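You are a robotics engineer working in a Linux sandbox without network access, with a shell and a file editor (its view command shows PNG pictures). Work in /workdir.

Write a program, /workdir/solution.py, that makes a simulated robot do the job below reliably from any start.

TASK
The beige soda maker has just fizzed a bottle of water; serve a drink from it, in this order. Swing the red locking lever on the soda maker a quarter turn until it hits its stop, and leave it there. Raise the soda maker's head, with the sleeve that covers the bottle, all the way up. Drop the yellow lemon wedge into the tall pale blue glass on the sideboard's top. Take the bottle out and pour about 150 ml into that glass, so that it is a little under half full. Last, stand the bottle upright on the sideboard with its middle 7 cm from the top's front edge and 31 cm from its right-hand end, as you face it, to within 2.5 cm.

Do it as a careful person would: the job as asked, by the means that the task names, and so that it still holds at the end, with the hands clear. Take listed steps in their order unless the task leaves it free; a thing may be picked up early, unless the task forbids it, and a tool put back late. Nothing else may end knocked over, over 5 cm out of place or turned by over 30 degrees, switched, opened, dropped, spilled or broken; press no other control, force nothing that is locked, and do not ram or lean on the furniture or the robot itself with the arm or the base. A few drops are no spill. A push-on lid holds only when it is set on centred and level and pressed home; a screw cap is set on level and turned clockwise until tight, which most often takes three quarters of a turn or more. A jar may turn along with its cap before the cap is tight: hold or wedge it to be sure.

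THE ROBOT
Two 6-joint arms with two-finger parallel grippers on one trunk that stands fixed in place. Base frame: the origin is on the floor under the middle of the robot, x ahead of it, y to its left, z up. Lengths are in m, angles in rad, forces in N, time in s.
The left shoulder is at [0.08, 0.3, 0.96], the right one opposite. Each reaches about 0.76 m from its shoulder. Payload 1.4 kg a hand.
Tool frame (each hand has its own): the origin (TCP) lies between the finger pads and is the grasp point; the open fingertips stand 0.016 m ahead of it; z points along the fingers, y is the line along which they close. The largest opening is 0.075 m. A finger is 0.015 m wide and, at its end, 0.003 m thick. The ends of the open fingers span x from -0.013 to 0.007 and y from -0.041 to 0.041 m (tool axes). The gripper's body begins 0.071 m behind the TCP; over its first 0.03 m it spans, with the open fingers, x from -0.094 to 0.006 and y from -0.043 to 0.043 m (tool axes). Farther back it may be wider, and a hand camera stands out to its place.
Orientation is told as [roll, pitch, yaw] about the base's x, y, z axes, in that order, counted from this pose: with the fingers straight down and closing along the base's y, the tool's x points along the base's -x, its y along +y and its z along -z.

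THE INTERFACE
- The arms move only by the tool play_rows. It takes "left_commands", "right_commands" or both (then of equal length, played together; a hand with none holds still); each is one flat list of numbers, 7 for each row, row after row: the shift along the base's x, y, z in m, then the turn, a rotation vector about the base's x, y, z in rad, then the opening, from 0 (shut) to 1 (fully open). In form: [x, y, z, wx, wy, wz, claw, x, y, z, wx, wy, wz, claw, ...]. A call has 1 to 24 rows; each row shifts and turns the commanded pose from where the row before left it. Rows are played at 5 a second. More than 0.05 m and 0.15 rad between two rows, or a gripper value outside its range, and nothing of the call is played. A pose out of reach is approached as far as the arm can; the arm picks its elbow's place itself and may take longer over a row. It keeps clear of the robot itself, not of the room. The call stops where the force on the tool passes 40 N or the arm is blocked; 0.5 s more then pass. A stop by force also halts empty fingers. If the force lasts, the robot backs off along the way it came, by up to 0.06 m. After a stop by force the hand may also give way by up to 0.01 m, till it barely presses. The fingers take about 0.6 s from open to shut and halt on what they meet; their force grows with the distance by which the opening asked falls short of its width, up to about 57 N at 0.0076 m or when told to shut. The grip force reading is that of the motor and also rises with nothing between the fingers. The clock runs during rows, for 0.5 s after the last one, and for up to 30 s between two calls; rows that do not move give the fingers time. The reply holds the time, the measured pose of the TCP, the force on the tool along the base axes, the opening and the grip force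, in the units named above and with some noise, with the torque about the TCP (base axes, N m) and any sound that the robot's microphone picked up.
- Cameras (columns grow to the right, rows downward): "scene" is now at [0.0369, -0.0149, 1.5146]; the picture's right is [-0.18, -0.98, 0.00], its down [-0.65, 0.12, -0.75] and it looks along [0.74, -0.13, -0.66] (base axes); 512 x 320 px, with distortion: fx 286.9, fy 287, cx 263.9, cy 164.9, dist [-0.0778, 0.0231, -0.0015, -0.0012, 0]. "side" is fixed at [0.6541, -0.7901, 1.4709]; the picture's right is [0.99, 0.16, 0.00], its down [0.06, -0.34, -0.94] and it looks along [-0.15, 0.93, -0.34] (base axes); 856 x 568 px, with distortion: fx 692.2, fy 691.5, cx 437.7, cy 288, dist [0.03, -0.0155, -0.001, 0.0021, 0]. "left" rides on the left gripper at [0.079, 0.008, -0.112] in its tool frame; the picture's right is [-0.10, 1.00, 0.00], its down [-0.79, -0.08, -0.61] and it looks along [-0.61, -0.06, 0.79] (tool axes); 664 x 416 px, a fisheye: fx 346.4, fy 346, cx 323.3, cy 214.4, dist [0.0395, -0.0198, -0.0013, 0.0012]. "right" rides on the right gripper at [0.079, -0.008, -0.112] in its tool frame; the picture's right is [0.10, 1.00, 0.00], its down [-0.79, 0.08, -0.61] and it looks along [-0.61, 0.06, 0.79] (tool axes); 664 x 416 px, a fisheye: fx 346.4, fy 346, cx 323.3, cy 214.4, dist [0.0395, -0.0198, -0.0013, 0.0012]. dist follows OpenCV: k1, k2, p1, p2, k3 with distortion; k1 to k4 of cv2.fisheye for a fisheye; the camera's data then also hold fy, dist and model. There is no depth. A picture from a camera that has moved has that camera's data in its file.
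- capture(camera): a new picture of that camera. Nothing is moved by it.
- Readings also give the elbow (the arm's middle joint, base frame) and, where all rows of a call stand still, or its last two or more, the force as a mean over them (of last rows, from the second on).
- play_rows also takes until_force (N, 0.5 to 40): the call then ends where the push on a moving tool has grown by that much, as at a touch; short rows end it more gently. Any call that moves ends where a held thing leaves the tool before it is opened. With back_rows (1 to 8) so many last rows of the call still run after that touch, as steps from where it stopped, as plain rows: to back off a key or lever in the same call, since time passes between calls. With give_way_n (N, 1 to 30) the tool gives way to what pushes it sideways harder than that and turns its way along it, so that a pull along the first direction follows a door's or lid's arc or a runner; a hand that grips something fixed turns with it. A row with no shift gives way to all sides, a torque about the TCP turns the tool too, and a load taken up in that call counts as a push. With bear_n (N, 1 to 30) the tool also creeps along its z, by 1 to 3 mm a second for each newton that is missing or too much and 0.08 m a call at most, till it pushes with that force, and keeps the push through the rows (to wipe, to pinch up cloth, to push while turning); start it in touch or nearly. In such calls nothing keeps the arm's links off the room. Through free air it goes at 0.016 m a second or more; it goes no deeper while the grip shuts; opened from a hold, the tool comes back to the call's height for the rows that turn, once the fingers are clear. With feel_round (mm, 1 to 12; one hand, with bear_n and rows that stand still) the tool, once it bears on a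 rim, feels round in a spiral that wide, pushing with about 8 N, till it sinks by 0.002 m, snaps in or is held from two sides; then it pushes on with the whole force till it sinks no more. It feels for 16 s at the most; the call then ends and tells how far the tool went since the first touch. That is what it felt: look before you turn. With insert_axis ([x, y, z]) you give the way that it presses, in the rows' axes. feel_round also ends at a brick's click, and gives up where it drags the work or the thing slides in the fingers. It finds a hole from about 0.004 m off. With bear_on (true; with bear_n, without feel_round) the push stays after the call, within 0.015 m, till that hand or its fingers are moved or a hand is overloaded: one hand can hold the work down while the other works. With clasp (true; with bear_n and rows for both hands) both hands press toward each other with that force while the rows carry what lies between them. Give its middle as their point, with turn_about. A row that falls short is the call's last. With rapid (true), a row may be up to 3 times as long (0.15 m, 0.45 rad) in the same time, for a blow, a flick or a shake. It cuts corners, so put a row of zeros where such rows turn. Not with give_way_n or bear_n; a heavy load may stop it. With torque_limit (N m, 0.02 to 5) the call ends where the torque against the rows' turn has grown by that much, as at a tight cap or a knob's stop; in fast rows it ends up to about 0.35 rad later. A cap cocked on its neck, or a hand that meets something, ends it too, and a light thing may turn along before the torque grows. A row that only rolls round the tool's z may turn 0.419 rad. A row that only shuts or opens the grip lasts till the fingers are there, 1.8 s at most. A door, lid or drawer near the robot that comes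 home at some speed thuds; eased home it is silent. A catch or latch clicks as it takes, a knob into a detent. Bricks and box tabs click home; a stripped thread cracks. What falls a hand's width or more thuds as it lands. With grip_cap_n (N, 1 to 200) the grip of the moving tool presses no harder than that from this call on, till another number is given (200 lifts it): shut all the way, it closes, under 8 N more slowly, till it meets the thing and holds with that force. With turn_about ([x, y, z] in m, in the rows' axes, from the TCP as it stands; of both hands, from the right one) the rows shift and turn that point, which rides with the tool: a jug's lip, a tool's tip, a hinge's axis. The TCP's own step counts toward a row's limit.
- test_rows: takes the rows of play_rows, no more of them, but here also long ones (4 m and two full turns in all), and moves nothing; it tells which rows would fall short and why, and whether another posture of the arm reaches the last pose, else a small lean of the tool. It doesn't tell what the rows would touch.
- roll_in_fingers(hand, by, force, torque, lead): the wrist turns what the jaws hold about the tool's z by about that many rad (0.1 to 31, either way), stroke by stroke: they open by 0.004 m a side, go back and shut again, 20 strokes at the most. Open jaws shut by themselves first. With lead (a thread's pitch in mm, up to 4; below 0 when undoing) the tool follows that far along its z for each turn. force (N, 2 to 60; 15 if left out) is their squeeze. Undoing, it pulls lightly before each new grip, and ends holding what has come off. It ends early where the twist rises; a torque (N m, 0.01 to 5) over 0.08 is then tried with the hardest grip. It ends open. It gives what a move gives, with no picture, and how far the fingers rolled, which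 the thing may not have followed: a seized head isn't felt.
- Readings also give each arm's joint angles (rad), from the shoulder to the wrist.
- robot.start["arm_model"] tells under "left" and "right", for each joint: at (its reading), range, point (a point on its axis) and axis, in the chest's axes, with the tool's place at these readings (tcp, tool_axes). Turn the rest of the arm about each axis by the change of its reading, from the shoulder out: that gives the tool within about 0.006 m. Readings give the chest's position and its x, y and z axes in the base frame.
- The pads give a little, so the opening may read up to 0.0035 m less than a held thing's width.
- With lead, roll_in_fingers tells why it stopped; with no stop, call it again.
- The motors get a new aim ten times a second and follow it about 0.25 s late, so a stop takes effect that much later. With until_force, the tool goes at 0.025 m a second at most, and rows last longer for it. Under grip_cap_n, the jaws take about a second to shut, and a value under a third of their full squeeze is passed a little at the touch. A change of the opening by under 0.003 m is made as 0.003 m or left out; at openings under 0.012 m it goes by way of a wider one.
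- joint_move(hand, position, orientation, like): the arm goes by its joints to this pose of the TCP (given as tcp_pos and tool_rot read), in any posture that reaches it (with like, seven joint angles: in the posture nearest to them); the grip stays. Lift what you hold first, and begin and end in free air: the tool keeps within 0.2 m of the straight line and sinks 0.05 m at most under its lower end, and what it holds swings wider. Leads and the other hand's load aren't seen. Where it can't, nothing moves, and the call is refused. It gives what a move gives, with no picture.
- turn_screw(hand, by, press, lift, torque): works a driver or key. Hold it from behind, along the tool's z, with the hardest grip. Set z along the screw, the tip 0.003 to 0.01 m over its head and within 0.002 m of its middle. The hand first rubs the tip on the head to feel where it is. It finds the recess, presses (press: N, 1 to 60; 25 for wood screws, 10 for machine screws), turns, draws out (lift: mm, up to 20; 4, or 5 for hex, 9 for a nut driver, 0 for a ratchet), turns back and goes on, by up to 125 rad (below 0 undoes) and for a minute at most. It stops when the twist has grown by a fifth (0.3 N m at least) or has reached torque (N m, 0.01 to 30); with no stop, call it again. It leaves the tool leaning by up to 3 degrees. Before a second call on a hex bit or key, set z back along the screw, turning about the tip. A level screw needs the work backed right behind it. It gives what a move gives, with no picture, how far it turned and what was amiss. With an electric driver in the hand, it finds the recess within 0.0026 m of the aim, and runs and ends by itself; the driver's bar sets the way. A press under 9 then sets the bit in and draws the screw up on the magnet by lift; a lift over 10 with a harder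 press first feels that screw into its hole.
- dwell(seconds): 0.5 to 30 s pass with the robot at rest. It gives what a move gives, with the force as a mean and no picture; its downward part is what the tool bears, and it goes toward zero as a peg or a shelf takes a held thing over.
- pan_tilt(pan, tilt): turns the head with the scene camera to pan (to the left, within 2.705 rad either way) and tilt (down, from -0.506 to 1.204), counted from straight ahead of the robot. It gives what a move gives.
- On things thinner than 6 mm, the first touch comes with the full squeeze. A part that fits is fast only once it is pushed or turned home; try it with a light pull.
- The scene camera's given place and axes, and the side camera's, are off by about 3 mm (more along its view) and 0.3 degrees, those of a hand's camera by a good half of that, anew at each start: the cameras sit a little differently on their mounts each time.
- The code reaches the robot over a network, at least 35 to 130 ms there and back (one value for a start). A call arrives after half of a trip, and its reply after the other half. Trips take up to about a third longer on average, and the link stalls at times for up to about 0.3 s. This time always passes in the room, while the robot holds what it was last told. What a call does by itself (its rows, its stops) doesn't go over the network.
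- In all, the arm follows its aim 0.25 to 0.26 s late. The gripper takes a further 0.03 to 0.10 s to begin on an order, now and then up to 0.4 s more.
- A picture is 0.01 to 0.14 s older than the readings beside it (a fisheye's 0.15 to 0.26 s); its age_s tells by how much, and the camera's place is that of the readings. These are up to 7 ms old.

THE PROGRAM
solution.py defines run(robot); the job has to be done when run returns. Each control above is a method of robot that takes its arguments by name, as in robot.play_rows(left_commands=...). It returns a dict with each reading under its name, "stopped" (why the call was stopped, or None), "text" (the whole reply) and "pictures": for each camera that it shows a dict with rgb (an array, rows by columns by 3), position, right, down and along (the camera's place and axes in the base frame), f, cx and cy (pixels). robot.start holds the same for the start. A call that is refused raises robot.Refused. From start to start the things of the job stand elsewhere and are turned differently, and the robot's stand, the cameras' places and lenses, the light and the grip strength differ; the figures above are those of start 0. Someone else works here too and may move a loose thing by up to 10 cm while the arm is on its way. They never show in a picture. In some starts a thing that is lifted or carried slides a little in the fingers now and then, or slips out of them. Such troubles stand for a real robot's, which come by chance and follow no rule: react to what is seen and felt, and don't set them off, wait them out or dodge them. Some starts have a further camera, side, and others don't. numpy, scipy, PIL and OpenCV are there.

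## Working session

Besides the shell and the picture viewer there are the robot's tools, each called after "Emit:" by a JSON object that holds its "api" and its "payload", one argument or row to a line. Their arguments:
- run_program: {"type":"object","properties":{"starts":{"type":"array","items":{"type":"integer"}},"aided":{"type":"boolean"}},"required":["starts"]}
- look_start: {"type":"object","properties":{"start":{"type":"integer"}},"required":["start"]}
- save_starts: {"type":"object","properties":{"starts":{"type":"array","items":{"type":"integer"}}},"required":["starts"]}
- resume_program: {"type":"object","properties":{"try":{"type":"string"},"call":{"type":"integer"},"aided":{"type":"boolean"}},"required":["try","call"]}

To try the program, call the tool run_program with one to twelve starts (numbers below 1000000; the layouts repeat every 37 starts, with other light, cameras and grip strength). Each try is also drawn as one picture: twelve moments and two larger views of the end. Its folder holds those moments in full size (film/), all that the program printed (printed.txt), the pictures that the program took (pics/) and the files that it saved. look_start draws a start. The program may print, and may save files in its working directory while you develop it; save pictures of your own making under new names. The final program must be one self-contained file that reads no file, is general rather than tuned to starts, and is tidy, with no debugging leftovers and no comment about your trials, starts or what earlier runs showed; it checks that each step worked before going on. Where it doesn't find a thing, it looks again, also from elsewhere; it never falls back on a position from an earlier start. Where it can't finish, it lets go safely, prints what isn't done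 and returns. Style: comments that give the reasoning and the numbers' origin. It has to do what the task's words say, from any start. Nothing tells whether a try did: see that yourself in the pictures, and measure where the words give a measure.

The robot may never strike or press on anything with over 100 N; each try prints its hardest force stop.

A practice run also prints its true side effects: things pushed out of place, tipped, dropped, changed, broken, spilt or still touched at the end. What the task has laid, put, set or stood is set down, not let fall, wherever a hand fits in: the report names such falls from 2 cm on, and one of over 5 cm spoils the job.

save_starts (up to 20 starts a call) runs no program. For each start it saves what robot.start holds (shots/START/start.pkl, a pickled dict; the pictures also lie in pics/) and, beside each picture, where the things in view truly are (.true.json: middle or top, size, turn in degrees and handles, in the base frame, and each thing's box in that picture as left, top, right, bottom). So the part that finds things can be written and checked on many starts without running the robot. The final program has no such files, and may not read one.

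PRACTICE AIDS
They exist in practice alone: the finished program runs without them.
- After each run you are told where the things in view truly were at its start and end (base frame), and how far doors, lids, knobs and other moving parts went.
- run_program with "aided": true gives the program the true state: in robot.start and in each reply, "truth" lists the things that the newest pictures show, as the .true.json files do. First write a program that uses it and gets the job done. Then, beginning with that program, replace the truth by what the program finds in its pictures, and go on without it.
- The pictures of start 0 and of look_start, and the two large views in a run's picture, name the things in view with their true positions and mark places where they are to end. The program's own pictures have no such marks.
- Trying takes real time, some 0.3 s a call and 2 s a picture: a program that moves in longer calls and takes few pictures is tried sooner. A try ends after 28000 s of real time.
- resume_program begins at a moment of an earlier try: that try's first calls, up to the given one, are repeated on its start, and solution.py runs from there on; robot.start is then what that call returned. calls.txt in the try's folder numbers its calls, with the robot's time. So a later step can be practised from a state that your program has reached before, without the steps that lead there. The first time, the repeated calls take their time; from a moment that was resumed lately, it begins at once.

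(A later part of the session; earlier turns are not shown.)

```bash
cd /workdir; cat src/40_finding.py src/50_workplace.py
```

```text
# ---------------------------------------------------------------- finding things

HEAD_CAMERA_ERROR = np.repeat([0.003, deg(0.3)], 3)  # as the robot's description gives it
# Outlines that fit score 0.6 to 0.85; laid over something else they score under 0.55.
GOOD_FIT = 0.56


def edge_match(view, solids, parts=None):
    """How well the outline of the solids, or of some of them, lies on the picture's edges as it stands (0 to 1)."""
    line = Outline(view, solids, 3.0)
    u, v = np.round(line.pixels).astype(int).T
    match = view.edges()[line.kinds, v, u][np.isin(line.names, list(parts or solids))]
    return float(match.sum() / (len(match) + 8))


def is_red(view):
    """The flag's pixels. Wood has as much green as lies midway between its red and blue; the flag has far less."""
    return (view.tones[..., 2] < -0.4) & (view.tones[..., 1] > 1.2)


def is_yellow(view):
    """The lemon's pixels: they have far more green than wood has, and less blue."""
    return (view.tones[..., 2] > 0.38) & (view.tones[..., 1] > 1.5)


def find_maker(view):
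    """The maker and the camera's error, or None. The red flag tells about where it is, the outline the rest."""
    guesses = []
    for blob in view.blobs(is_red(view), 10)[:5]:
        flag = view.on_level(blob.mean(0), PIVOT[2])
        if np.hypot(*flag[:2]) < 1.2 and view.ray(blob.mean(0))[2] < 0:
            for yaw in np.arctan2(flag[1], flag[0]) + deg(np.arange(-80, 81, 8)):
                x = np.r_[(flag - about(2, yaw) @ (PIVOT + FLAG.mean(0)))[:2], yaw]
                guesses.append((edge_match(view, Maker(*x).solids()), np.r_[x, np.zeros(6)]))
    fits = [settle(view, lambda x: as_seen(Maker(*x[:3]).solids(), view.eye, x[3:]), guess, guess,
                   np.r_[0.02, 0.02, 0.15, HEAD_CAMERA_ERROR])
            for _, guess in sorted(guesses, key=lambda guess: -guess[0])[:3]]
    best = max(fits, key=lambda fit: fit.score, default=Fit(None))
    return (Maker(*best.x[:3]), best.x[3:]) if best.score > GOOD_FIT else None


def find_top(view, maker):
    """The top's front right corner, facing as the top does, or None. It lies where the wood's colour ends."""
    def tones_at(frame, a, b, z):
        pixels = view.pixel(frame.place(np.stack(np.broadcast_arrays(a[:, None], b, z), -1)))
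        return view.sample(pixels)[..., 1], view.shows(pixels)

    def first_end(tones, seen):
        """Along the first axis: the index at which the wood ends in most columns, and the share of these."""
        wood, both = np.abs(tones - colour) < 0.55, seen[:-4] & seen[4:]
        on_top = np.logical_and.accumulate((wood & seen).sum(1) >= 0.15 * seen.sum(1))  # the floor is of wood, too
        ends = on_top[:-4] * (wood[:-4] & ~wood[4:] & both).sum(1) / (both.sum(1) + 15)
        near = np.nonzero((ends > 0.6 * ends.max()) & (np.abs(np.arange(len(ends)) - ends.argmax()) < 4))[0]
        return np.average(near, weights=ends[near]) + 2 if len(near) else 0, ends.max()

    tones, seen = tones_at(maker, np.arange(-0.17, -0.08, 0.01), np.arange(-0.15, 0.35, 0.01), TOP)
    if not seen.any():
        return None
    colour, step, fronts = np.median(tones[seen]), 0.003, []
    # The slab's front face is of the same wood, so that the colour ends at its lower edge.
    for turned in deg(np.arange(-30, 30.1, 1.0)):
        frame = Frame(*maker.origin[:2], maker.yaw + turned)
        k, share = first_end(*tones_at(frame, np.arange(-0.1, -0.5, -step), np.arange(-0.2, 0.6, 0.008), TOP - SLAB))
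        fronts.append((share, turned, -0.1 - k * step))
    share, turned, front = np.transpose(fronts)
    weights = np.maximum(share - 0.8 * share.max(), 1e-9)
    frame = Frame(*maker.origin[:2], maker.yaw + np.average(turned, weights=weights))
    front = np.average(front, weights=weights)
    tones, seen = tones_at(frame, front + np.arange(0.03, 0.47, 0.004), np.arange(-0.08, -0.8, -step), TOP)
    k, end_share = first_end(tones.T, seen.T)
    if min(share.max(), end_share) < 0.3:
        return None
    end = -0.08 - k * step
    end += max(end - frame.local(view.eye)[1], 0) * SLAB / (view.eye[2] - TOP)  # from beyond, the end's face shows too
    return Frame(*frame.place([front, end, 0])[:2], frame.yaw)


def find_glass(view, spots):
    """The glass's foot, sought at these spots, or None. It is bluer than whatever is seen on either side of it."""
    across = np.cross(UP, unit((spots - view.eye) * [1, 1, 0]))
    offsets = GLASS_R * np.array([-1.35, -0.55, 0, 0.55, 1.35])
    heights = TOP + np.arange(0.015, 0.13, 0.015)
    pixels = view.pixel(spots[:, None, None] + heights[:, None, None] * UP + offsets[:, None] * across[:, None, None])
    warmth = view.sample(pixels.reshape(len(spots), -1, 2))[..., 1].reshape(pixels.shape[:-1])
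    step = np.clip(warmth[..., [0, 4]].min(-1) - warmth[..., 1:4].max(-1), -0.2, 0.3)
    bluer = (step * view.shows(pixels).all(-1)).mean(1)
    fits = [Fit(None)]
    while bluer.max() > 0.05 and len(fits) < 4:
        guess = spots[bluer.argmax(), :2]
        bluer[np.linalg.norm(spots[:, :2] - guess, axis=1) < 0.04] = 0
        fits.append(settle(view, lambda x: moved(GLASS, np.r_[x, 0]), guess, guess, np.full(2, 0.02), spacing=2.0))
    best = max(fits, key=lambda fit: fit.score)
    return np.r_[best.x, 0] if best.score > GOOD_FIT else None


def floor_colours(view, glass):
    """How warm the colour is at spots on the glass's floor. A wedge makes some of them warmer by 0.15 to 0.5."""
    steps = np.arange(-0.022, 0.023, 0.002)
    spots = [[x, y, GLASS_FLOOR + 0.002] for x in steps for y in steps if np.hypot(x, y) < 0.022]
    return view.sample(view.pixel(glass + spots)[None])[0, :, 1]


def find_lemon(view, may_lie_at):
    """The wedge as it lies on the top, or None: a yellow patch of its size, turned as the patch is drawn out."""
    def patch_of(frame):
        solid = frame.place(LEMON)
        m = cv2.moments(view.pixel(solid[view.rim(solid)]).astype(np.float32))
        return m["m00"], np.array([[m["m10"], m["m01"]], [m["mu20"] - m["mu02"], 2 * m["mu11"]]]) / m["m00"]

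    for blob in view.blobs(is_yellow(view), 12):
        middle, spread = blob.mean(0), np.cov(blob.T)
        spot = view.on_level(middle, LEMON_Z)
        if view.ray(middle)[2] > -0.05 or not may_lie_at(spot):
            continue
        drawn_out = [spread[0, 0] - spread[1, 1], 2 * spread[0, 1]]
        frame = min((Frame(*spot[:2], yaw) for yaw in deg(np.arange(0, 180, 4))),
                    key=lambda frame: np.linalg.norm(patch_of(frame)[1][1] - drawn_out))
        area, (centre, _) = patch_of(frame)
        if 0.45 < len(blob) / area < 2.2:
            return Frame(*(2 * spot - view.on_level(centre, LEMON_Z))[:2], frame.yaw)
    return None


# The maker's moving parts: their solids, and the values that they may take.
MOVING = {"lever": (["flag"], deg(np.arange(0, 91, 3))), "lift": (list(MAKER_HEAD), np.arange(0, 0.136, 0.003))}


def fit_moving(view, maker, name, shift, twist):
    """Fit the camera's error and, as a seventh number, the maker's lever or lift. It may not be as expected."""
    parts, values = MOVING[name]
    spread, fits = np.r_[np.repeat([shift, twist], 3) / 2, 3 * values[1]], []

    def shape(x):
        return as_seen(maker.changed(**{name: x[6]}).solids(), view.eye, x)

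    for left_out in ([], parts):
        error = camera_error(view, {k: v for k, v in maker.solids().items() if k not in left_out}, shift, twist).x
        match = np.array([edge_match(view, shape(np.r_[error, value]), parts) for value in values])
        peaks = sorted(np.nonzero(match == maximum_filter(match, 3))[0], key=lambda k: -match[k])[:3]
        fits += [settle(view, shape, guess, guess, spread) for guess in (np.r_[error, values[k]] for k in peaks)]
        best = max(fits, key=lambda fit: fit.score + fit.part(parts[0]))
        if best.score > GOOD_FIT and abs(best.x[6] - getattr(maker, name)) < 2 * values[1]:
            break
    return best


def find_again(view, solids, foot, within):
    """The foot of a round thing that stood about there, or None."""
    reach = int(within * view.f / np.linalg.norm(foot + 0.1 * UP - view.eye)) + 4
    steps = within / 2 * np.array(list(itertools.product((0, -1, 1), repeat=2)))
    fit = seek(view, lambda x: moved(solids, np.r_[x, foot[2]]), foot[:2] + steps, np.full(2, within), reach)
    return np.r_[fit.x, foot[2]] if fit.score > GOOD_FIT else None


def unrolled(view, axis, radii, heights):
    """The brightness on a round wall, by height and by angle from its point nearest the camera; those angles."""
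    angles = deg(np.arange(-180, 180, 3))
    around = np.array([heading(azimuth(view.eye - axis) + angle) for angle in angles])
    pixels = view.pixel(axis * [1, 1, 0] + np.multiply.outer(radii + 0 * heights, around) + heights[:, None, None] * UP)
    return np.where(view.shows(pixels), view.sample(pixels)[..., 0], np.nan), np.abs(angles)


def bottle_holds(view, foot):
    """The ml in the standing bottle, or None. It looks some 9% brighter below the water's line than above it."""
    heights = foot[2] + np.arange(0.03, SHOULDER_H, 0.001)
    wall, angles = unrolled(view, foot, BOTTLE_R - 0.001, heights)
    step = np.nan_to_num(np.clip(wall[:-8] - wall[8:], -0.1, 0.1))[:, angles < deg(55)].mean(1)
    peak = (step > 0.7 * step.max()) & (np.abs(np.arange(len(step)) - step.argmax()) < 10)
    if step.max() < 0.06:
        return None
    return 1e6 * np.pi * (BOTTLE_R - 0.001) ** 2 * (heights[4:-4][peak].mean() - foot[2] - 0.002)


def water_in(view, glass):
    """The ml in the glass, or None. The water's edge is a dark line on both walls, with brighter water under it.

    The wedge hides it below 0.035 m. Edges seen through the empty glass score under 0.02, water over 0.026."""
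    heights = np.arange(TOP + 0.025, RIM - 0.02, 0.0005)
    wall, angles = unrolled(view, glass, glass_inside(heights), heights)
    wall = gaussian_filter(wall, (1.6, 1.5), mode=("nearest", "wrap"))
    under, at, over = wall[:-14], wall[7:-7], wall[14:]
    step = np.nan_to_num(np.clip(under - at, -0.04, 0.04))
    line = np.nan_to_num(np.clip(np.minimum(under, over) - at, -0.03, 0.03))
    far = line[:, angles > deg(115)].mean(1)  # seen through the water, the far line lies 1 to 3 mm lower
    score = (step + line)[:, angles < deg(55)].mean(1) + np.max([np.roll(far, k) for k in (2, 4, 6)], 0)
    score[heights[7:-7] < TOP + 0.035] = 0
    return glass_holds(heights[7:-7][score.argmax()]) if score.max() > 0.023 else None


# ---------------------------------------------------------------- the workplace

# How far a hand's camera may be off (m, rad): in a new posture, and a short move after a fix.
FAR_OFF, NEARLY_RIGHT = (0.012, 0.05), (0.005, 0.02)


def backed(pose, by):
    return pose[0] - by * pose[1][:, 2], pose[1]


class Workplace:
    """What is known of the things, and the two arms that work on them."""

    def __init__(self, robot):
        self.robot, self.readings = robot, dict(robot.start)
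        self.arms = [Arm(robot, self.readings, side) for side in SIDE]
        self.parked = set()
        self.head_error = np.zeros(6)
        self.maker = self.top = self.glass = None
        self.glass_floor = None      # its colours when the glass was last seen from the head
        self.bottle = None           # its foot, while it stands
        self.grip = None             # how it sits in the hand
        self.slides = 0              # how often it was seen to have slid there
        self.fill = None             # the ml in the bottle
        self.poured = 0.0            # the ml in the glass
        self.lemon_served = False
        self.lift_force = 13.5       # N: the maker's head slides from about 13 N on
        self.plan = self.pick = None  # the plan under way, and the one by which the wedge was picked up
        self.failed = []             # the plans that went wrong in this step

    def holder(self, name):
        return next((arm for arm in self.arms if arm.holds == name), None)

    def other(self, arm):
        return next(other for other in self.arms if other is not arm)

    def bottle_is_inside(self):
        return self.bottle is not None and self.bottle[2] > TOP + 0.005

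    # ------------------------------------------------------------ looking from the head

    def picture(self, camera="scene"):
        view = View(self.robot.capture(camera=camera)["pictures"][camera])
        if camera == "scene":
            view.correct(self.head_error[:3], turn(self.head_error[3:]))
        for arm in self.arms:
            arm.hide_in(view)
        return view

    def look_for(self, name, finder):
        """What the finder makes of a picture; if need be with the arms away, the head turned, or from the side."""
        found = finder(self.picture())
        if found is None:
            self.park(*self.arms)
            found = finder(self.picture())
        pan, tilt = self.readings["head pan, tilt"]
        turns = 0
        for left, down in ((0.35, 0), (-0.35, 0), (0, 0.25), (0.8, 0), (-0.8, 0)):
            if found is None:
                self.robot.pan_tilt(pan=pan + left, tilt=min(tilt + down, 1.2))
                found, turns = finder(self.picture()), turns + 1
        if turns and self.maker:
            self.robot.pan_tilt(pan=pan, tilt=tilt)
        if found is None and "side" in self.robot.start["pictures"]:
            found = finder(self.picture("side"))
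        if found is None:
            raise Trouble(f"{name} isn't to be seen")
        return found

    def survey(self):
        self.maker, self.head_error = self.look_for("the soda maker", find_maker)
        self.bottle = self.maker.place(BASE_TOP * UP)
        self.top = self.look_for("the sideboard's corner", lambda view: find_top(view, self.maker))
        self.fill = self.look_for("the water in the bottle", lambda view: bottle_holds(view, self.bottle))
        self.locate_glass()

    def is_free(self, spots):
        """Which spots lie on the top, in front of or beside the maker, where a loose thing may be."""
        (a, b, _), (depth, along_top, _) = self.maker.local(spots).T, self.top.local(spots).T
        return (depth > 0) & (depth < TOP_DEPTH) & (along_top > 0) & (b < 0.5) & ((np.abs(b) > 0.07) | (a < -0.07))

    def locate_glass(self):
        steps = np.arange(0.03, 1.0, 0.008)
        spots = self.top.place([[a, b, 0] for a in steps[steps < TOP_DEPTH] for b in steps])
        a, b, _ = self.maker.local(spots).T
        spots = spots[self.is_free(spots) & ((b < 0) | (a < -0.09))]  # the water filter on the left is blue, too

        def finder(view):
            foot = find_glass(view, spots)
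            return None if foot is None else (foot, floor_colours(view, foot))

        last, self.glass = self.glass, None
        try:
            last, self.glass_floor = self.look_for("the glass", finder)
        finally:
            self.glass = last

    def locate_maker(self):
        """Pushes shuffle the maker by some millimetres, and the bottle in it."""
        inside = self.bottle_is_inside()

        def finder(view):
            steps = np.array(list(itertools.product((0, -0.015, 0.015), (0,), (0, -0.1, 0.1))))
            fit = seek(view, lambda x: self.maker.changed(x=x[0], y=x[1], yaw=x[2]).solids(inside),
                       np.r_[self.maker.origin[:2], self.maker.yaw] + steps, np.array([0.02, 0.02, 0.15]), 40)
            return fit.x if fit.score > GOOD_FIT and len(fit.hits) > 100 else None

        x, y, yaw = self.look_for("the soda maker", finder)
        self.maker = self.maker.changed(x=x, y=y, yaw=yaw)
        if inside:
            self.bottle = self.maker.place(BASE_TOP * UP)

    def locate_bottle(self):
        """It is sought where it was let go, and then as far off as someone may have moved it."""
        def finder(view):
            for within in (0.04, 0.11):
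                foot = find_again(view, BOTTLE, self.bottle, within)
                if foot is not None and self.is_free(foot[None])[0] and distance_to(
                        self.blocks("bottle", "top"), foot + 0.01 * UP) > BOTTLE_R / 2:
                    return foot
            return None

        self.bottle = self.look_for("the bottle", finder)

    def look_round(self):
        """With the empty hands out of the way, see anew where everything stands."""
        self.park(*(arm for arm in self.arms if not arm.holds))
        self.locate_maker()
        self.locate_glass()
        if self.bottle is not None and not self.bottle_is_inside():
            self.locate_bottle()

    # ------------------------------------------------------------ moving

    def blocks(self, *without):
        """What the arms keep clear of. Until the glass is found, it may stand anywhere ahead."""
        maker, top, parts = self.maker, self.top, {}
        if maker:
            base, *body = maker.body_blocks()
            parts.update(base=[base], body=body, head=maker.head_blocks(), lever=maker.lever_blocks())
            # Other appliances stand to the maker's left, as far forward as it does.
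            parts["others"] = [block(maker.place([0.22, 1.165, 0]), maker.yaw, 0.25, 1.0, 0, 1.3)]
        if top:
            parts["top"] = [block(top.place([0.5, 1.0, 0]), top.yaw, 0.5, 1.0, 0, TOP)]
            parts["wall"] = [block(top.place([TOP_DEPTH + 0.5, 0, 0]), top.yaw, 0.5, 3.0, 0, 3.0)]
            far_left = top.local(maker.origin)[1] + 1.4
            parts["others"].append(block(top.place([0.6, far_left, 0]), top.yaw, 0.5, 1.0, 0, 1.3))
        if self.bottle is not None:
            parts["bottle"] = bottle_blocks(self.bottle)
        parts["glass"] = [block([2.3, 0], 0, 2.0, 3.0, 0, RIM - 0.03) if self.glass is None
                          else post(self.glass, GLASS_R + 0.004, TOP, RIM)]
        return [row for name, rows in parts.items() if name not in without for row in rows]

    def choose(self, plans, room, **options):
        """The best plan, or None. One that is much like a plan that went wrong costs more."""
        for old, plan in itertools.product(self.failed, plans):
            if plan.arm is old.arm:
                plan.cost += 0.3 * np.exp(-np.linalg.norm(plan.poses[0][1] - old.poses[0][1]) / 0.3)
        return best_plan(plans, room, **options)

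    def travel(self, arm, pose, gap=None):
        """Take one hand to a pose in free air. The other waits aside, so that the two never meet."""
        self.park(self.other(arm))
        self.go(arm, pose, gap)

    def go(self, arm, pose, gap=None):
        self.parked.discard(arm)
        way = find_way(arm, arm.meant(), pose, max(arm.gap(), gap or 0), self.blocks())
        if way is None:
            raise Trouble(f"the {arm.side} hand has no clear way")
        if gap is not None:
            arm.opening = gap / FULL_GAP
        if arm.holds == "bottle":
            arm.carry(thinned(arm.meant(), way))
        else:
            arm.follow(way, 0.2, rest=1)

    def park(self, *arms):
        """Draw these arms in above the things, and swing them out of the head's view."""
        for arm in arms:
            if arm not in self.parked:
                p, R = arm.meant()
                if p[2] < RIM - 0.05 and arm.holds != "bottle":
                    arm.follow([(p + 0.06 * UP, R)], 0.2)
                ahead = bearing(arm.side, self.maker.origin) if self.maker else 0.0
                swing = np.clip(ahead + SIDE[arm.side] * deg(70), deg(-80), deg(80))
                height, pitch = (1.27, GRIP_PITCH) if arm.holds == "bottle" else (1.12, -0.3)
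                self.go(arm, (mount(arm.side) * [1, 1, 0] + 0.36 * heading(swing) + height * UP, aim(swing, pitch)))
                self.parked.add(arm)

    def back_off(self):
        """After trouble, give up what has slipped out, and take each empty hand out the way it came."""
        for arm in self.arms:
            if arm.has_lost_it():
                if arm.holds == "bottle":
                    self.bottle = arm.pose()[0] * [1, 1, 0] + TOP * UP
                arm.let_go(0.04)
            if arm not in self.parked and arm.holds != "bottle":
                if not arm.holds and arm.opening == 0 and arm.gap() > 0.007:
                    arm.let_go(FULL_GAP)
                pose = arm.pose()
                tight = clearance(arm.side, [pose], arm.balls(arm.gap()), self.blocks())[0] < 0.03
                arm.follow([backed(pose, 0.08 * tight)], 0.06, push=0 * UP)

    # ------------------------------------------------------------ looking from the hands

    def fix(self, arm, off=NEARLY_RIGHT, solids=None):
        """Correct the arm by a picture of the maker, or of other solids. Returns whether they were made out."""
        view = arm.look()
        fit = camera_error(view, solids or self.maker.solids(self.bottle_is_inside()), *off)
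        if fit.score < GOOD_FIT or len(fit.hits) < 60:
            return False
        arm.learn(view, fit.x)
        return True

    def fix_by_glass(self, arm, off=FAR_OFF):
        """Correct the arm by the glass. A correction that is too large for the arm means that the glass was moved."""
        known, before = (arm.error, arm.spans), arm.pose()[0]
        if not self.fix(arm, off, moved(GLASS, self.glass)) or np.linalg.norm(arm.pose()[0] - before) > 3 * off[0]:
            arm.error, arm.spans = known
            raise Trouble("the glass isn't where it was seen")

    def measure(self, arm, name, expected, off=NEARLY_RIGHT):
        """Correct the arm, and read the maker's lever or lift. Returns the reading and its uncertainty."""
        view, (parts, values) = arm.look(), MOVING[name]
        for off in {off: 0, FAR_OFF: 0}:
            fit = fit_moving(view, self.maker.changed(**{name: expected}), name, *off)
            if fit.score > GOOD_FIT and fit.part(parts[0]) > 0.35:
                arm.learn(view, fit.x)
                return float(np.clip(fit.x[6], 0, values[-1])), fit.error[6]
        raise Trouble(f"the maker's {name} can't be made out")

    def stand_off(self, plan):
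        """Take the hand to where it points at the plan's first pose, and an error of 0.04 m does no harm."""
        poses = [backed(plan.poses[0], by) for by in (0.06, 0.08, 0.1, 0.12, 0.15)]
        gaps = np.minimum(plan.gaps(self.blocks(), poses), 0.04)
        self.plan = plan
        self.travel(plan.arm, poses[gaps.argmax()], plan.gap)

    def approach(self, plan):
        """Take the hand to the plan's first pose. The arm is corrected far off, and again 0.03 m short of it."""
        arm = plan.arm
        self.stand_off(plan)
        if not self.fix(arm, FAR_OFF):
            raise Trouble(f"the {arm.side} hand can't make out the maker")
        if arm.spare(plan.poses).min() < min(plan.spare / 2, 0.004):
            raise Trouble(f"the {arm.side} arm is shorter than it reads")
        arm.follow([backed(plan.poses[0], 0.03)], 0.07)
        arm.trim(0.003)
        self.fix(arm)
        arm.follow([plan.poses[0]], 0.04)
        arm.trim(0.0012)
```

```bash
cd /workdir; cat src/60_maker.py src/70_lemon.py
```

```text
# ---------------------------------------------------------------- the lever
# A fingertip pushes the flag round. It takes about 0.05 N m.

QUARTER, LEVER_TORQUE = np.pi / 2, 0.05


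def lever_stroke(arm, maker, R, gap, finger, radius, end, cost):
    """The tip pushes the flag's long end away (radius above 0), or sweeps its short end aside (below 0).

    The tip's innermost corner keeps that radius. None if another part of the finger would touch near the shaft."""
    skin = np.vstack([finger_points(gap, sign, np.arange(0.016, -0.04, -0.004), 4)
                      for sign in ((1, -1) if gap == 0 else (finger,))])
    tip, skin = skin[skin[:, 2] > 0.015] @ R.T, skin @ R.T
    height = tip[:, 2].mean() - 0.003
    skin = skin[np.abs(skin[:, 2] - height) < 0.013]
    angles = np.linspace(min(maker.lever, end - 0.2), end, 6)
    ways = np.sign(radius) * about(2, maker.yaw + angles)[:, :, 0]
    outward = np.cross(ways, UP)
    shift = abs(radius) - (tip @ outward.T).min(0)
    radii = skin @ outward.T + shift
    ahead = np.where(np.abs(np.sign(radius) * radii - 0.006) < 0.026, skin @ ways.T, -1.0)  # beside the flag
    touch = np.average(radii, 0, np.exp((ahead - ahead.max(0)) / 0.001))
    if touch.min() < 0.7 * abs(radius):
        return None
    places = maker.place(PIVOT) - height * UP + shift[:, None] * outward - (ahead.max(0) + 0.004)[:, None] * ways
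    places = [places[0] - 0.007 * ways[0], *places, places[-1] - 0.009 * ways[-1]]
    return Plan(arm, gap, [(p, R) for p in places], cost, angles=angles, tip=tip.mean(0) @ R,
                pushes=LEVER_TORQUE / np.minimum(touch, 0.025)[:, None] * ways)


def plan_lever(work):
    maker, plans = work.maker, []
    pivot = maker.place(PIVOT)
    # Where the hand doesn't get all the way round the long end, the short end has to finish the turn.
    strokes = [(0.019, QUARTER, 0.0), (0.014, QUARTER, 0.25)]
    if maker.lever < deg(42):
        strokes += [(0.019, deg(62), 0.5), (0.019, deg(52), 0.6), (0.014, deg(52), 0.75)]
    else:
        strokes += [(-0.010, QUARTER, 0.1)]
    for arm, off, pitch, roll in itertools.product(work.arms, deg([-30, -20, -10, -5, 0, 5, 10, 20, 30, 40]),
                                                   deg([0, 10, 18, 26]), deg([-90, -60, -30, 0, 30, 60, 90])):
        R = aim(bearing(arm.side, pivot) + off, pitch, roll)
        if arm.spare([(pivot - 0.045 * R[:, 2], R)])[0] > 0:
            plans += [lever_stroke(arm, maker, R, gap, finger, radius, end, cost + 0.1 * abs(off) + 0.2 * pitch + gap)
                      for gap, finger in ((0, 1), (FULL_GAP, 1), (FULL_GAP, -1)) for radius, end, cost in strokes]
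    blocks = work.blocks("lever")

    def room(plan):
        first, *stroke, last = plan.poses
        way_in, way_out = ([backed(pose, by) for by in (0, 0.015, 0.03, 0.06)] for pose in (first, last))
        least = plan.gaps(blocks, stroke).min()
        if least > 0:
            balls = plan.arm.balls(plan.gap)
            passing = [(plan.angles[0], way_in, balls), (plan.angles[-1], way_out, balls)]
            passing += [(angle, [pose], balls[balls[:, 2] < 0]) for angle, pose in zip(plan.angles, stroke)]
            for angle, poses, own in passing:
                least = min(least, gaps_to(maker.changed(lever=angle).lever_blocks(), poses, own).min() + 0.004)
            least = min(least, plan.gaps(blocks, way_in + way_out).min())
        return least

    return work.choose([plan for plan in plans if plan], room, least_spare=0.001)


def swing_lever(work):
    plan = plan_lever(work)
    if not plan:
        raise Trouble("no hand gets at the lever")
    work.approach(plan)
    arm, (_, *stroke, after), end = plan.arm, plan.poses, plan.angles[-1]
    arm.push_at, rows = plan.tip, []
    for (p, R), push in zip(stroke, plan.pushes):
        rows += arm.rows_through([(p, R)], 0.04, push)
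    if end == QUARTER:  # a little farther and 1.5 N harder, to be sure of the stop
        rows += arm.rows_through([(p + 0.002 * unit(push), R)], 0.04, push + 1.5 * unit(push)) + [STILL] * 2
    arm.play(rows + arm.rows_through([(p, R)], 0.04, 0 * UP) + arm.rows_through([after], 0.04) + [STILL])
    arm.follow([backed(after, 0.07)], 0.08, rest=1)
    angle, doubt = work.measure(arm, "lever", end)
    work.maker.lever = QUARTER if end == QUARTER and is_at_stop(angle, doubt) else min(angle, deg(80))
    if work.maker.lever < end - deg(9):
        raise Trouble("the lever didn't go far enough")


def is_at_stop(angle, doubt):
    return angle > QUARTER - deg(3) - min(2 * doubt, deg(10))


# ---------------------------------------------------------------- the head
# It sticks at the bottom harder than the soft wrist can lift, and a harder pull would tip the maker.
# So the fingers first squeeze it up against the open latch. From there a finger under its tab lifts it.

LOOSE = 0.008  # from this lift on, it sticks no more


def plan_squeeze(work):
    """The upper finger has to lie over the latch, the lower under the head, and neither near the fizz button.

    They close upright: on a slant, they would drag the latch along, and the lever off its stop."""
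    maker, plans = work.maker, []
    latch = maker.place([[a, PIVOT[1], LATCH_TOP] for a in (0.013, 0.02, 0.027)])
    underside = maker.place([[a, -0.031, HEAD_UNDERSIDE] for a in np.arange(-0.02, 0.04, 0.005)])
    tips = maker.place([[a, b, (LATCH_TOP + HEAD_UNDERSIDE) / 2] for a in np.arange(0.01, 0.055, 0.003)
                        for b in np.arange(-0.044, -0.015, 0.002)])
    button = post(maker.place([0.005, 0, 0]), 0.022, 1.15, 1.2)  # with the way that it rises
    near = [button, maker.lever_blocks()[0], post(maker.origin, 0.0233, 1.08, 1.13), *maker.body_blocks()[1:]]
    fingers = np.vstack([finger_points(gap, sign, [0.016, 0.002, -0.012, -0.03], 3)
                         for gap in (FULL_GAP, 0.056) for sign in (1, -1)])
    for yaw, roll in itertools.product(deg(np.arange(-10, 91, 5)), (QUARTER, -QUARTER)):
        R = aim(maker.yaw + yaw, 0, roll)
        P = tips - 0.016 * R[:, 2]
        hold = np.min([inside_finger((spots - P[:, None]) @ R).max(1) for spots in (latch, underside)], 0)
        margin = np.minimum(hold, distance_to(near, P[:, None] + fingers @ R.T).min(1) - 0.001)
        if margin.max() > 0:
            cost = np.exp(-margin.max() / 0.004)
            plans += [Plan(arm, FULL_GAP, [(P[margin.argmax()], R)], cost, margin=margin.max()) for arm in work.arms]
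    blocks = work.blocks()
    return work.choose(plans, lambda plan: plan.gaps(
        blocks, [backed(plan.poses[0], by) for by in (0, 0.015, 0.03, 0.06)]).min(), wanted=0.003)


def squeeze_head(work):
    plan = plan_squeeze(work)
    if not plan:
        raise Trouble("no hand gets at the maker's head")
    work.approach(plan)
    arm, (p, R) = plan.arm, plan.poses[0]
    # The jaws stop at 0.058 m while it sticks, and at the head's own 0.042 m once it has come loose.
    for force in (28, 40, 55):
        arm.set_gap(0, grip_cap_n=force)
        arm.play([STILL] * 4)
        if arm.gap() < 0.052:
            break
    lift = float(np.clip(0.056 - arm.gap(), 0, 0.015))
    # Should the upper finger rub on the latch as it lets go, then the way that keeps the lever at its stop.
    p = p + lift / 2 * UP - 0.008 * heading(work.maker.yaw + QUARTER)
    arm.follow([(p, R)], 0.05)
    arm.let_go(FULL_GAP)
    arm.follow([backed((p, R), 0.07)], 0.07, rest=1)
    work.maker.lift = lift
    work.maker.lift = work.measure(arm, "lift", lift)[0]
    if work.maker.lift < LOOSE:
        raise Trouble("the maker's head didn't come loose")
    with contextlib.suppress(Trouble):  # from here the flag may be hard to make out
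        angle, doubt = work.measure(arm, "lever", QUARTER)
        if not is_at_stop(angle, doubt):
            work.maker.lever = min(angle, deg(80))


def plan_lift(work):
    """With the hand on its side, the lower fingertip goes under the tab."""
    maker, plans = work.maker, []
    for arm, yaw, pitch, roll in itertools.product(work.arms, deg(np.arange(-40, 41, 10)), deg([0, 10]), deg([90, -90])):
        R = aim(maker.yaw + yaw, pitch, roll)
        tip = np.array([-0.003, -np.sign(R[2, 1]) * FULL_GAP / 2, 0.016])
        poses = [(maker.place([-0.056 - 0.006 * abs(np.sin(yaw)), 0, TAB_UNDERSIDE + lift]) - R @ tip, R)
                 for lift in (maker.lift - 0.008, maker.lift, HEAD_TRAVEL)]
        plans.append(Plan(arm, FULL_GAP, poses, 0.4 * yaw ** 2 + 0.3 * pitch, tip=tip))
    low, high = work.blocks(), work.blocks("head")
    return work.choose(plans, lambda plan: min(
        plan.gaps(low, [backed(plan.poses[0], by) for by in (0, 0.03, 0.06)]).min(),
        plan.gaps(high, between(*plan.poses[1:], 0.035)).min()), wanted=0.003, least_spare=0.012)


def lift_head(work):
    plan = plan_lift(work)
    if not plan:
        raise Trouble("no hand gets under the maker's tab")
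    work.approach(plan)
    arm, (_, under, (top, R)) = plan.arm, plan.poses
    arm.push_at, arm.heard = plan.tip - [0, 0, 0.008], ""
    # The push bends the arm by some 0.14 m. It is built up and taken off within one call, since the
    # robot would take the arm for blocked. Once moving, the head runs some 0.02 m ahead of the hand.
    end = max(top[2] - 0.02, under[0][2] + 0.005) * UP + top * [1, 1, 0]
    rows = arm.rows_through([under], 0.2, work.lift_force * UP) + arm.rows_through([(end, R)], 0.06) + [STILL] * 2
    work.lift_force += 1.2  # for the next go, should this one fall short
    arm.play(rows + arm.rows_through([(end - 0.01 * UP, R)], 0.2, 0 * UP) + [STILL])
    p = arm.meant()[0] - max(arm.miss()[0][2], 0) * UP
    work.maker.lift = HEAD_TRAVEL if "click" in arm.heard else work.maker.lift + max(p[2] - under[0][2], 0)
    arm.follow([(p, R), backed((p, R), 0.09)], 0.08, rest=1)
    work.maker.lift = work.measure(arm, "lift", work.maker.lift, FAR_OFF)[0]
    if work.maker.lift < HEAD_TRAVEL - 0.005:
        raise Trouble("the maker's head didn't go all the way up")
    work.maker.lift = HEAD_TRAVEL
    work.look_round()


# ---------------------------------------------------------------- the lemon wedge

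WEDGE_LENGTH, WEDGE_WIDTH = 0.044, 0.014
PINCH = np.array([0.0, 0.0, 0.011])  # where the wedge's middle is held, in the tool frame
GENTLE = 5                           # N: soft food keeps a dent from 7 N on


def wedge_balls(way):
    """The held wedge, lying along that direction of the tool frame."""
    return np.array([[*(PINCH + t * way), WEDGE_WIDTH / 2 + 0.001] for t in (-0.016, 0, 0.016)])


def pinching(spot, R, width):
    """The pose at which fingers that are this far apart touch the top on either side of the spot."""
    lowest = min((finger_points(width, sign) @ R[2]).min() for sign in (1, -1))
    return (spot - R @ PINCH) * [1, 1, 0] + (TOP - lowest) * UP, R


def pick_plans(arm, lemon):
    """The fingers close level, across the wedge or, less surely, on its ends."""
    plans, lengthwise = [], heading(lemon.yaw)
    for off, pitch, roll in itertools.product(deg(np.arange(-50, 51, 10)), deg([-85, -70, -55, -42, -30]),
                                              deg(np.arange(-90, 91, 15))):
        R = aim(bearing(arm.side, lemon.origin) + off, pitch, roll)
        slope, askew = np.arcsin(abs(R[2, 1])), np.arcsin(min(abs(level(R[:, 1]) @ lengthwise), 1))
        if slope < deg(25) and not deg(25) < askew < deg(80):
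            by_ends = askew > 1
            width = WEDGE_LENGTH if by_ends else WEDGE_WIDTH
            cost = 2 * slope ** 2 + 0.1 * abs(off) + 0.15 * abs(pitch + deg(55)) + 0.05 * abs(roll)
            cost += 0.6 + 8 * (askew - np.pi / 2) ** 2 if by_ends else 2 * askew ** 2
            p, _ = pinching(lemon.origin, R, width)
            plans.append(Plan(arm, min(width + 0.04, FULL_GAP), [(p, R), (p + 0.035 * UP, R)], cost, width=width,
                              way=np.array([0, 1.0, 0]) if by_ends else unit(lengthwise @ R * [1, 0, 1])))
    return plans


def room_to_pick(work, plan):
    (p, R), hover = plan.poses
    balls = plan.arm.balls(plan.gap)
    over_top = gaps_to(work.blocks("bottle", "base", "glass"), [(p, R)], balls[balls[:, 2] < -0.03])[0]
    return min(over_top - 0.004, plan.gaps(work.blocks("top"), [(p, R), hover, backed(hover, 0.06)]).min() - 0.004)


def plan_drop(work, arm, wedge):
    """The wedge hangs over the glass's middle, as upright as may be, with it and the fingers just above the rim."""
    plans = []
    for off, pitch in itertools.product(deg(np.arange(-30, 31, 10)), deg(np.arange(-70, -9, 10))):
        R = aim(bearing(arm.side, work.glass) + off, pitch)
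        lowest = min((wedge[:, :3] @ R[2] - wedge[:, 3]).min(), (finger_points(0.04, 1) @ R[2]).min())
        p = work.glass - R @ PINCH * [1, 1, 0] + (RIM + 0.01 - lowest) * UP
        lying = np.linalg.norm((R @ (wedge[-1, :3] - wedge[0, :3]))[:2])
        plans.append(Plan(arm, 0.04, [(p, R)], 0.2 * abs(off) + 6 * lying + 0.3 * abs(pitch + deg(30))))
    blocks = work.blocks()
    return work.choose(plans, lambda plan: plan.gaps(blocks, [plan.poses[0], backed(plan.poses[0], 0.05)]).min())


def plan_pick(work, lemon):
    """A hand that also reaches the glass comes first, since another has to pass the wedge on."""
    plans = []
    for arm in work.arms:
        drop = plan_drop(work, arm, wedge_balls(np.array([0.7, 0, 0.7])))
        for plan in pick_plans(arm, lemon):
            plan.cost += drop.cost if drop else 2.5
            plans.append(plan)
    return work.choose(plans, lambda plan: room_to_pick(work, plan), wanted=0.01)


def lemon_on_top(work, view):
    def may_lie_at(spot):
        # Seen through the glass, a wedge in it seems to lie behind it.
        return work.is_free(spot[None])[0] and not view.cover(work.glass + GLASS["clear glass"], 2)[
            tuple(np.clip(view.pixel(spot), 0, [view.width - 1, view.height - 1]).astype(int)[::-1])]

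    return find_lemon(view, may_lie_at)


def touch_down(arm, pose):
    """Lower the fingertips until the top holds them back, which shows as a lag behind their goal."""
    for depth in (0.008, 0.015, 0.022):
        arm.follow([(pose[0] - depth * UP, pose[1])], 0.05, rest=1)
        lag = -arm.miss()[0][2]
        if lag > 0.004:
            return pose[0] - (depth - lag) * UP, pose[1]
    raise Trouble("the fingers don't meet the top")


def sight_lemon(arm, spot, leeway):
    """The wedge's place as this hand sees it. Looking at a slant, it tells its bearing better than its distance."""
    view = arm.look()
    seen = find_lemon(view, lambda there: np.linalg.norm((there - spot)[:2]) < 0.15)
    if seen:
        ahead, steep = level(spot - view.eye), -unit(spot + LEMON_Z * UP - view.eye)[2]
        shift = seen.origin - spot
        shift -= (1 - steep) * (shift @ ahead) * ahead
        if np.linalg.norm(shift) < leeway:
            return spot + shift
    raise Trouble("the lemon wedge isn't where it was seen")


def face_maker(work, arm, near, gap):
    """Pointing down, a hand's camera sees too little of the maker. So it looks at that first, from close by."""
    toward = work.maker.place([0.05, 0, 0]) - near
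    plans = [Plan(arm, gap, [(near + up * UP - back * level(toward), aim(yaw, deg(-30)))],
                  wrap(yaw - azimuth(toward)) ** 2 + 2 * (up + back))
             for yaw in bearing(arm.side, near) + deg(np.arange(-50, 51, 10))
             for up in (0.04, 0.08, 0.13) for back in (0.03, 0.07, 0.12)]
    blocks = work.blocks()
    plan = best_plan(plans, lambda plan: plan.gaps(blocks).min() - 0.03, 0.01)
    if plan:
        work.travel(arm, plan.poses[0], gap)
        work.fix(arm, FAR_OFF)


def pick_lemon(work):
    lemon = work.look_for("the lemon wedge", lambda view: lemon_on_top(work, view))
    plan = work.plan = work.pick = plan_pick(work, lemon)
    if not plan:
        raise Trouble("no hand gets at the lemon wedge")
    arm, (p, R) = plan.arm, plan.poses[0]
    start = backed((p + 0.06 * UP, R), 0.05)
    face_maker(work, arm, start[0], plan.gap)
    work.travel(arm, start, plan.gap)
    spot = sight_lemon(arm, lemon.origin, 0.03)
    arm.follow([(pinching(spot, R, plan.width)[0] + 0.03 * UP, R)], 0.08)
    arm.trim(0.002)
    p, _ = touch_down(arm, pinching(sight_lemon(arm, spot, 0.015), R, plan.width))
    sink = (plan.gap - plan.width) / 2 * abs(R[2, 1])  # on a slope, the lower finger rises as it closes
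    arm.follow([(p - (0.002 + sink) * UP, R)], 0.05)
    arm.set_gap(0, grip_cap_n=GENTLE)
    arm.play([STILL] * 2)
    if abs(arm.gap() - plan.width) > 0.009 or arm.gap() < 0.007:
        arm.let_go(plan.gap)
    else:
        arm.holds, arm.load = "wedge", wedge_balls(plan.way)
    arm.follow([(p + 0.07 * UP, R)], 0.08, rest=1)
    if not arm.holds or arm.has_lost_it():
        raise Trouble("the fingers missed the lemon wedge")


def plan_handover(work, arm):
    """A place to lay the wedge where the other hand gets it, pointing the way that hand comes."""
    pick, other, plans = work.pick, work.other(arm), []
    for a, b, turned in itertools.product((0.04, 0.08, 0.12), np.arange(0.1, 0.7, 0.04), deg(np.arange(-90, 91, 15))):
        spot, R = work.top.place([a, b, 0]), about(2, turned) @ pick.poses[0][1]
        toward = bearing(other.side, spot)
        spare = other.spare([pinching(spot, aim(toward, deg(-50)), WEDGE_WIDTH)])[0]
        cost = np.exp(-max(spare, 0) / 0.03) + np.sin(azimuth(R @ pick.way) - toward) ** 2 + 0.1 * abs(turned)
        p, _ = pinching(spot, R, pick.width)
        if spare > 0.01 and distance_to(work.blocks("top"), spot + LEMON_Z * UP) > 0.06:
            plans.append(Plan(arm, pick.gap, [(p, R), (p + 0.06 * UP, R)], cost))
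    return work.choose(plans, lambda plan: room_to_pick(work, plan), wanted=0.01)


def lay_lemon_down(work, plan):
    arm, (p, R) = plan.arm, plan.poses[0]
    work.plan = plan
    work.travel(arm, (p + 0.06 * UP, R))
    arm.follow([(p + 0.025 * UP, R)], 0.08)
    arm.trim(0.002)
    p, R = touch_down(arm, (p, R))
    arm.follow([(p, R)], 0.05)
    arm.let_go(plan.gap)
    arm.follow([(p + 0.07 * UP, R)], 0.08)
    work.park(arm)


def drop_lemon(work, plan):
    """Correct the hand by the glass from a little short of it, then open the fingers over it."""
    arm, (p, R) = plan.arm, plan.poses[0]
    work.plan, ahead = plan, level(R[:, 2])
    looks = [Plan(arm, 0.02, [(work.glass - back * ahead + (RIM + up) * UP, aim(azimuth(ahead), deg(pitch)))],
                  abs(up - 0.05) + abs(back - 0.09) + 0.005 * abs(pitch + 35))
             for back in (0.09, 0.12, 0.15) for up in (0.05, 0.07, 0.09) for pitch in (-45, -35, -25)]
    blocks = work.blocks()
    look = best_plan(looks, lambda look: look.gaps(blocks).min() - 0.025, 0.01)
    if not look:
        raise Trouble("the hand can't look at the glass")
    work.travel(arm, look.poses[0])
    work.fix_by_glass(arm)
    arm.follow([(p + 0.015 * UP - 0.04 * ahead, R)], 0.1, rest=1)
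    work.fix_by_glass(arm, NEARLY_RIGHT)
    arm.follow([(p + 0.01 * UP, R)], 0.05)
    arm.trim(0.003)
    arm.follow([(p, R)], 0.05, rest=1)
    if arm.has_lost_it():
        raise Trouble("the lemon wedge slipped out")
    arm.let_go(arm.gap() + 0.025)
    arm.follow([(p + 0.03 * UP - 0.08 * ahead, R)], 0.1)
    work.park(arm)


def serve_lemon(work):
    if not work.holder("wedge"):
        pick_lemon(work)
    arm = work.holder("wedge")
    plan = plan_drop(work, arm, arm.load)
    if not plan:
        plan = plan_handover(work, arm)
        if not plan:
            raise Trouble("the lemon wedge can't be brought to the glass")
        return lay_lemon_down(work, plan)
    drop_lemon(work, plan)
    empty = work.glass_floor
    work.locate_glass()
    if np.subtract(*np.percentile(work.glass_floor - empty, [85, 15])) < 0.1:
        try:
            work.look_for("the lemon wedge", lambda view: lemon_on_top(work, view))
        except Trouble:
            print("The lemon wedge was let go over the glass, but is to be seen neither in it nor beside it.")
        else:
            raise Trouble("the lemon wedge fell beside the glass")
    work.lemon_served = True
```

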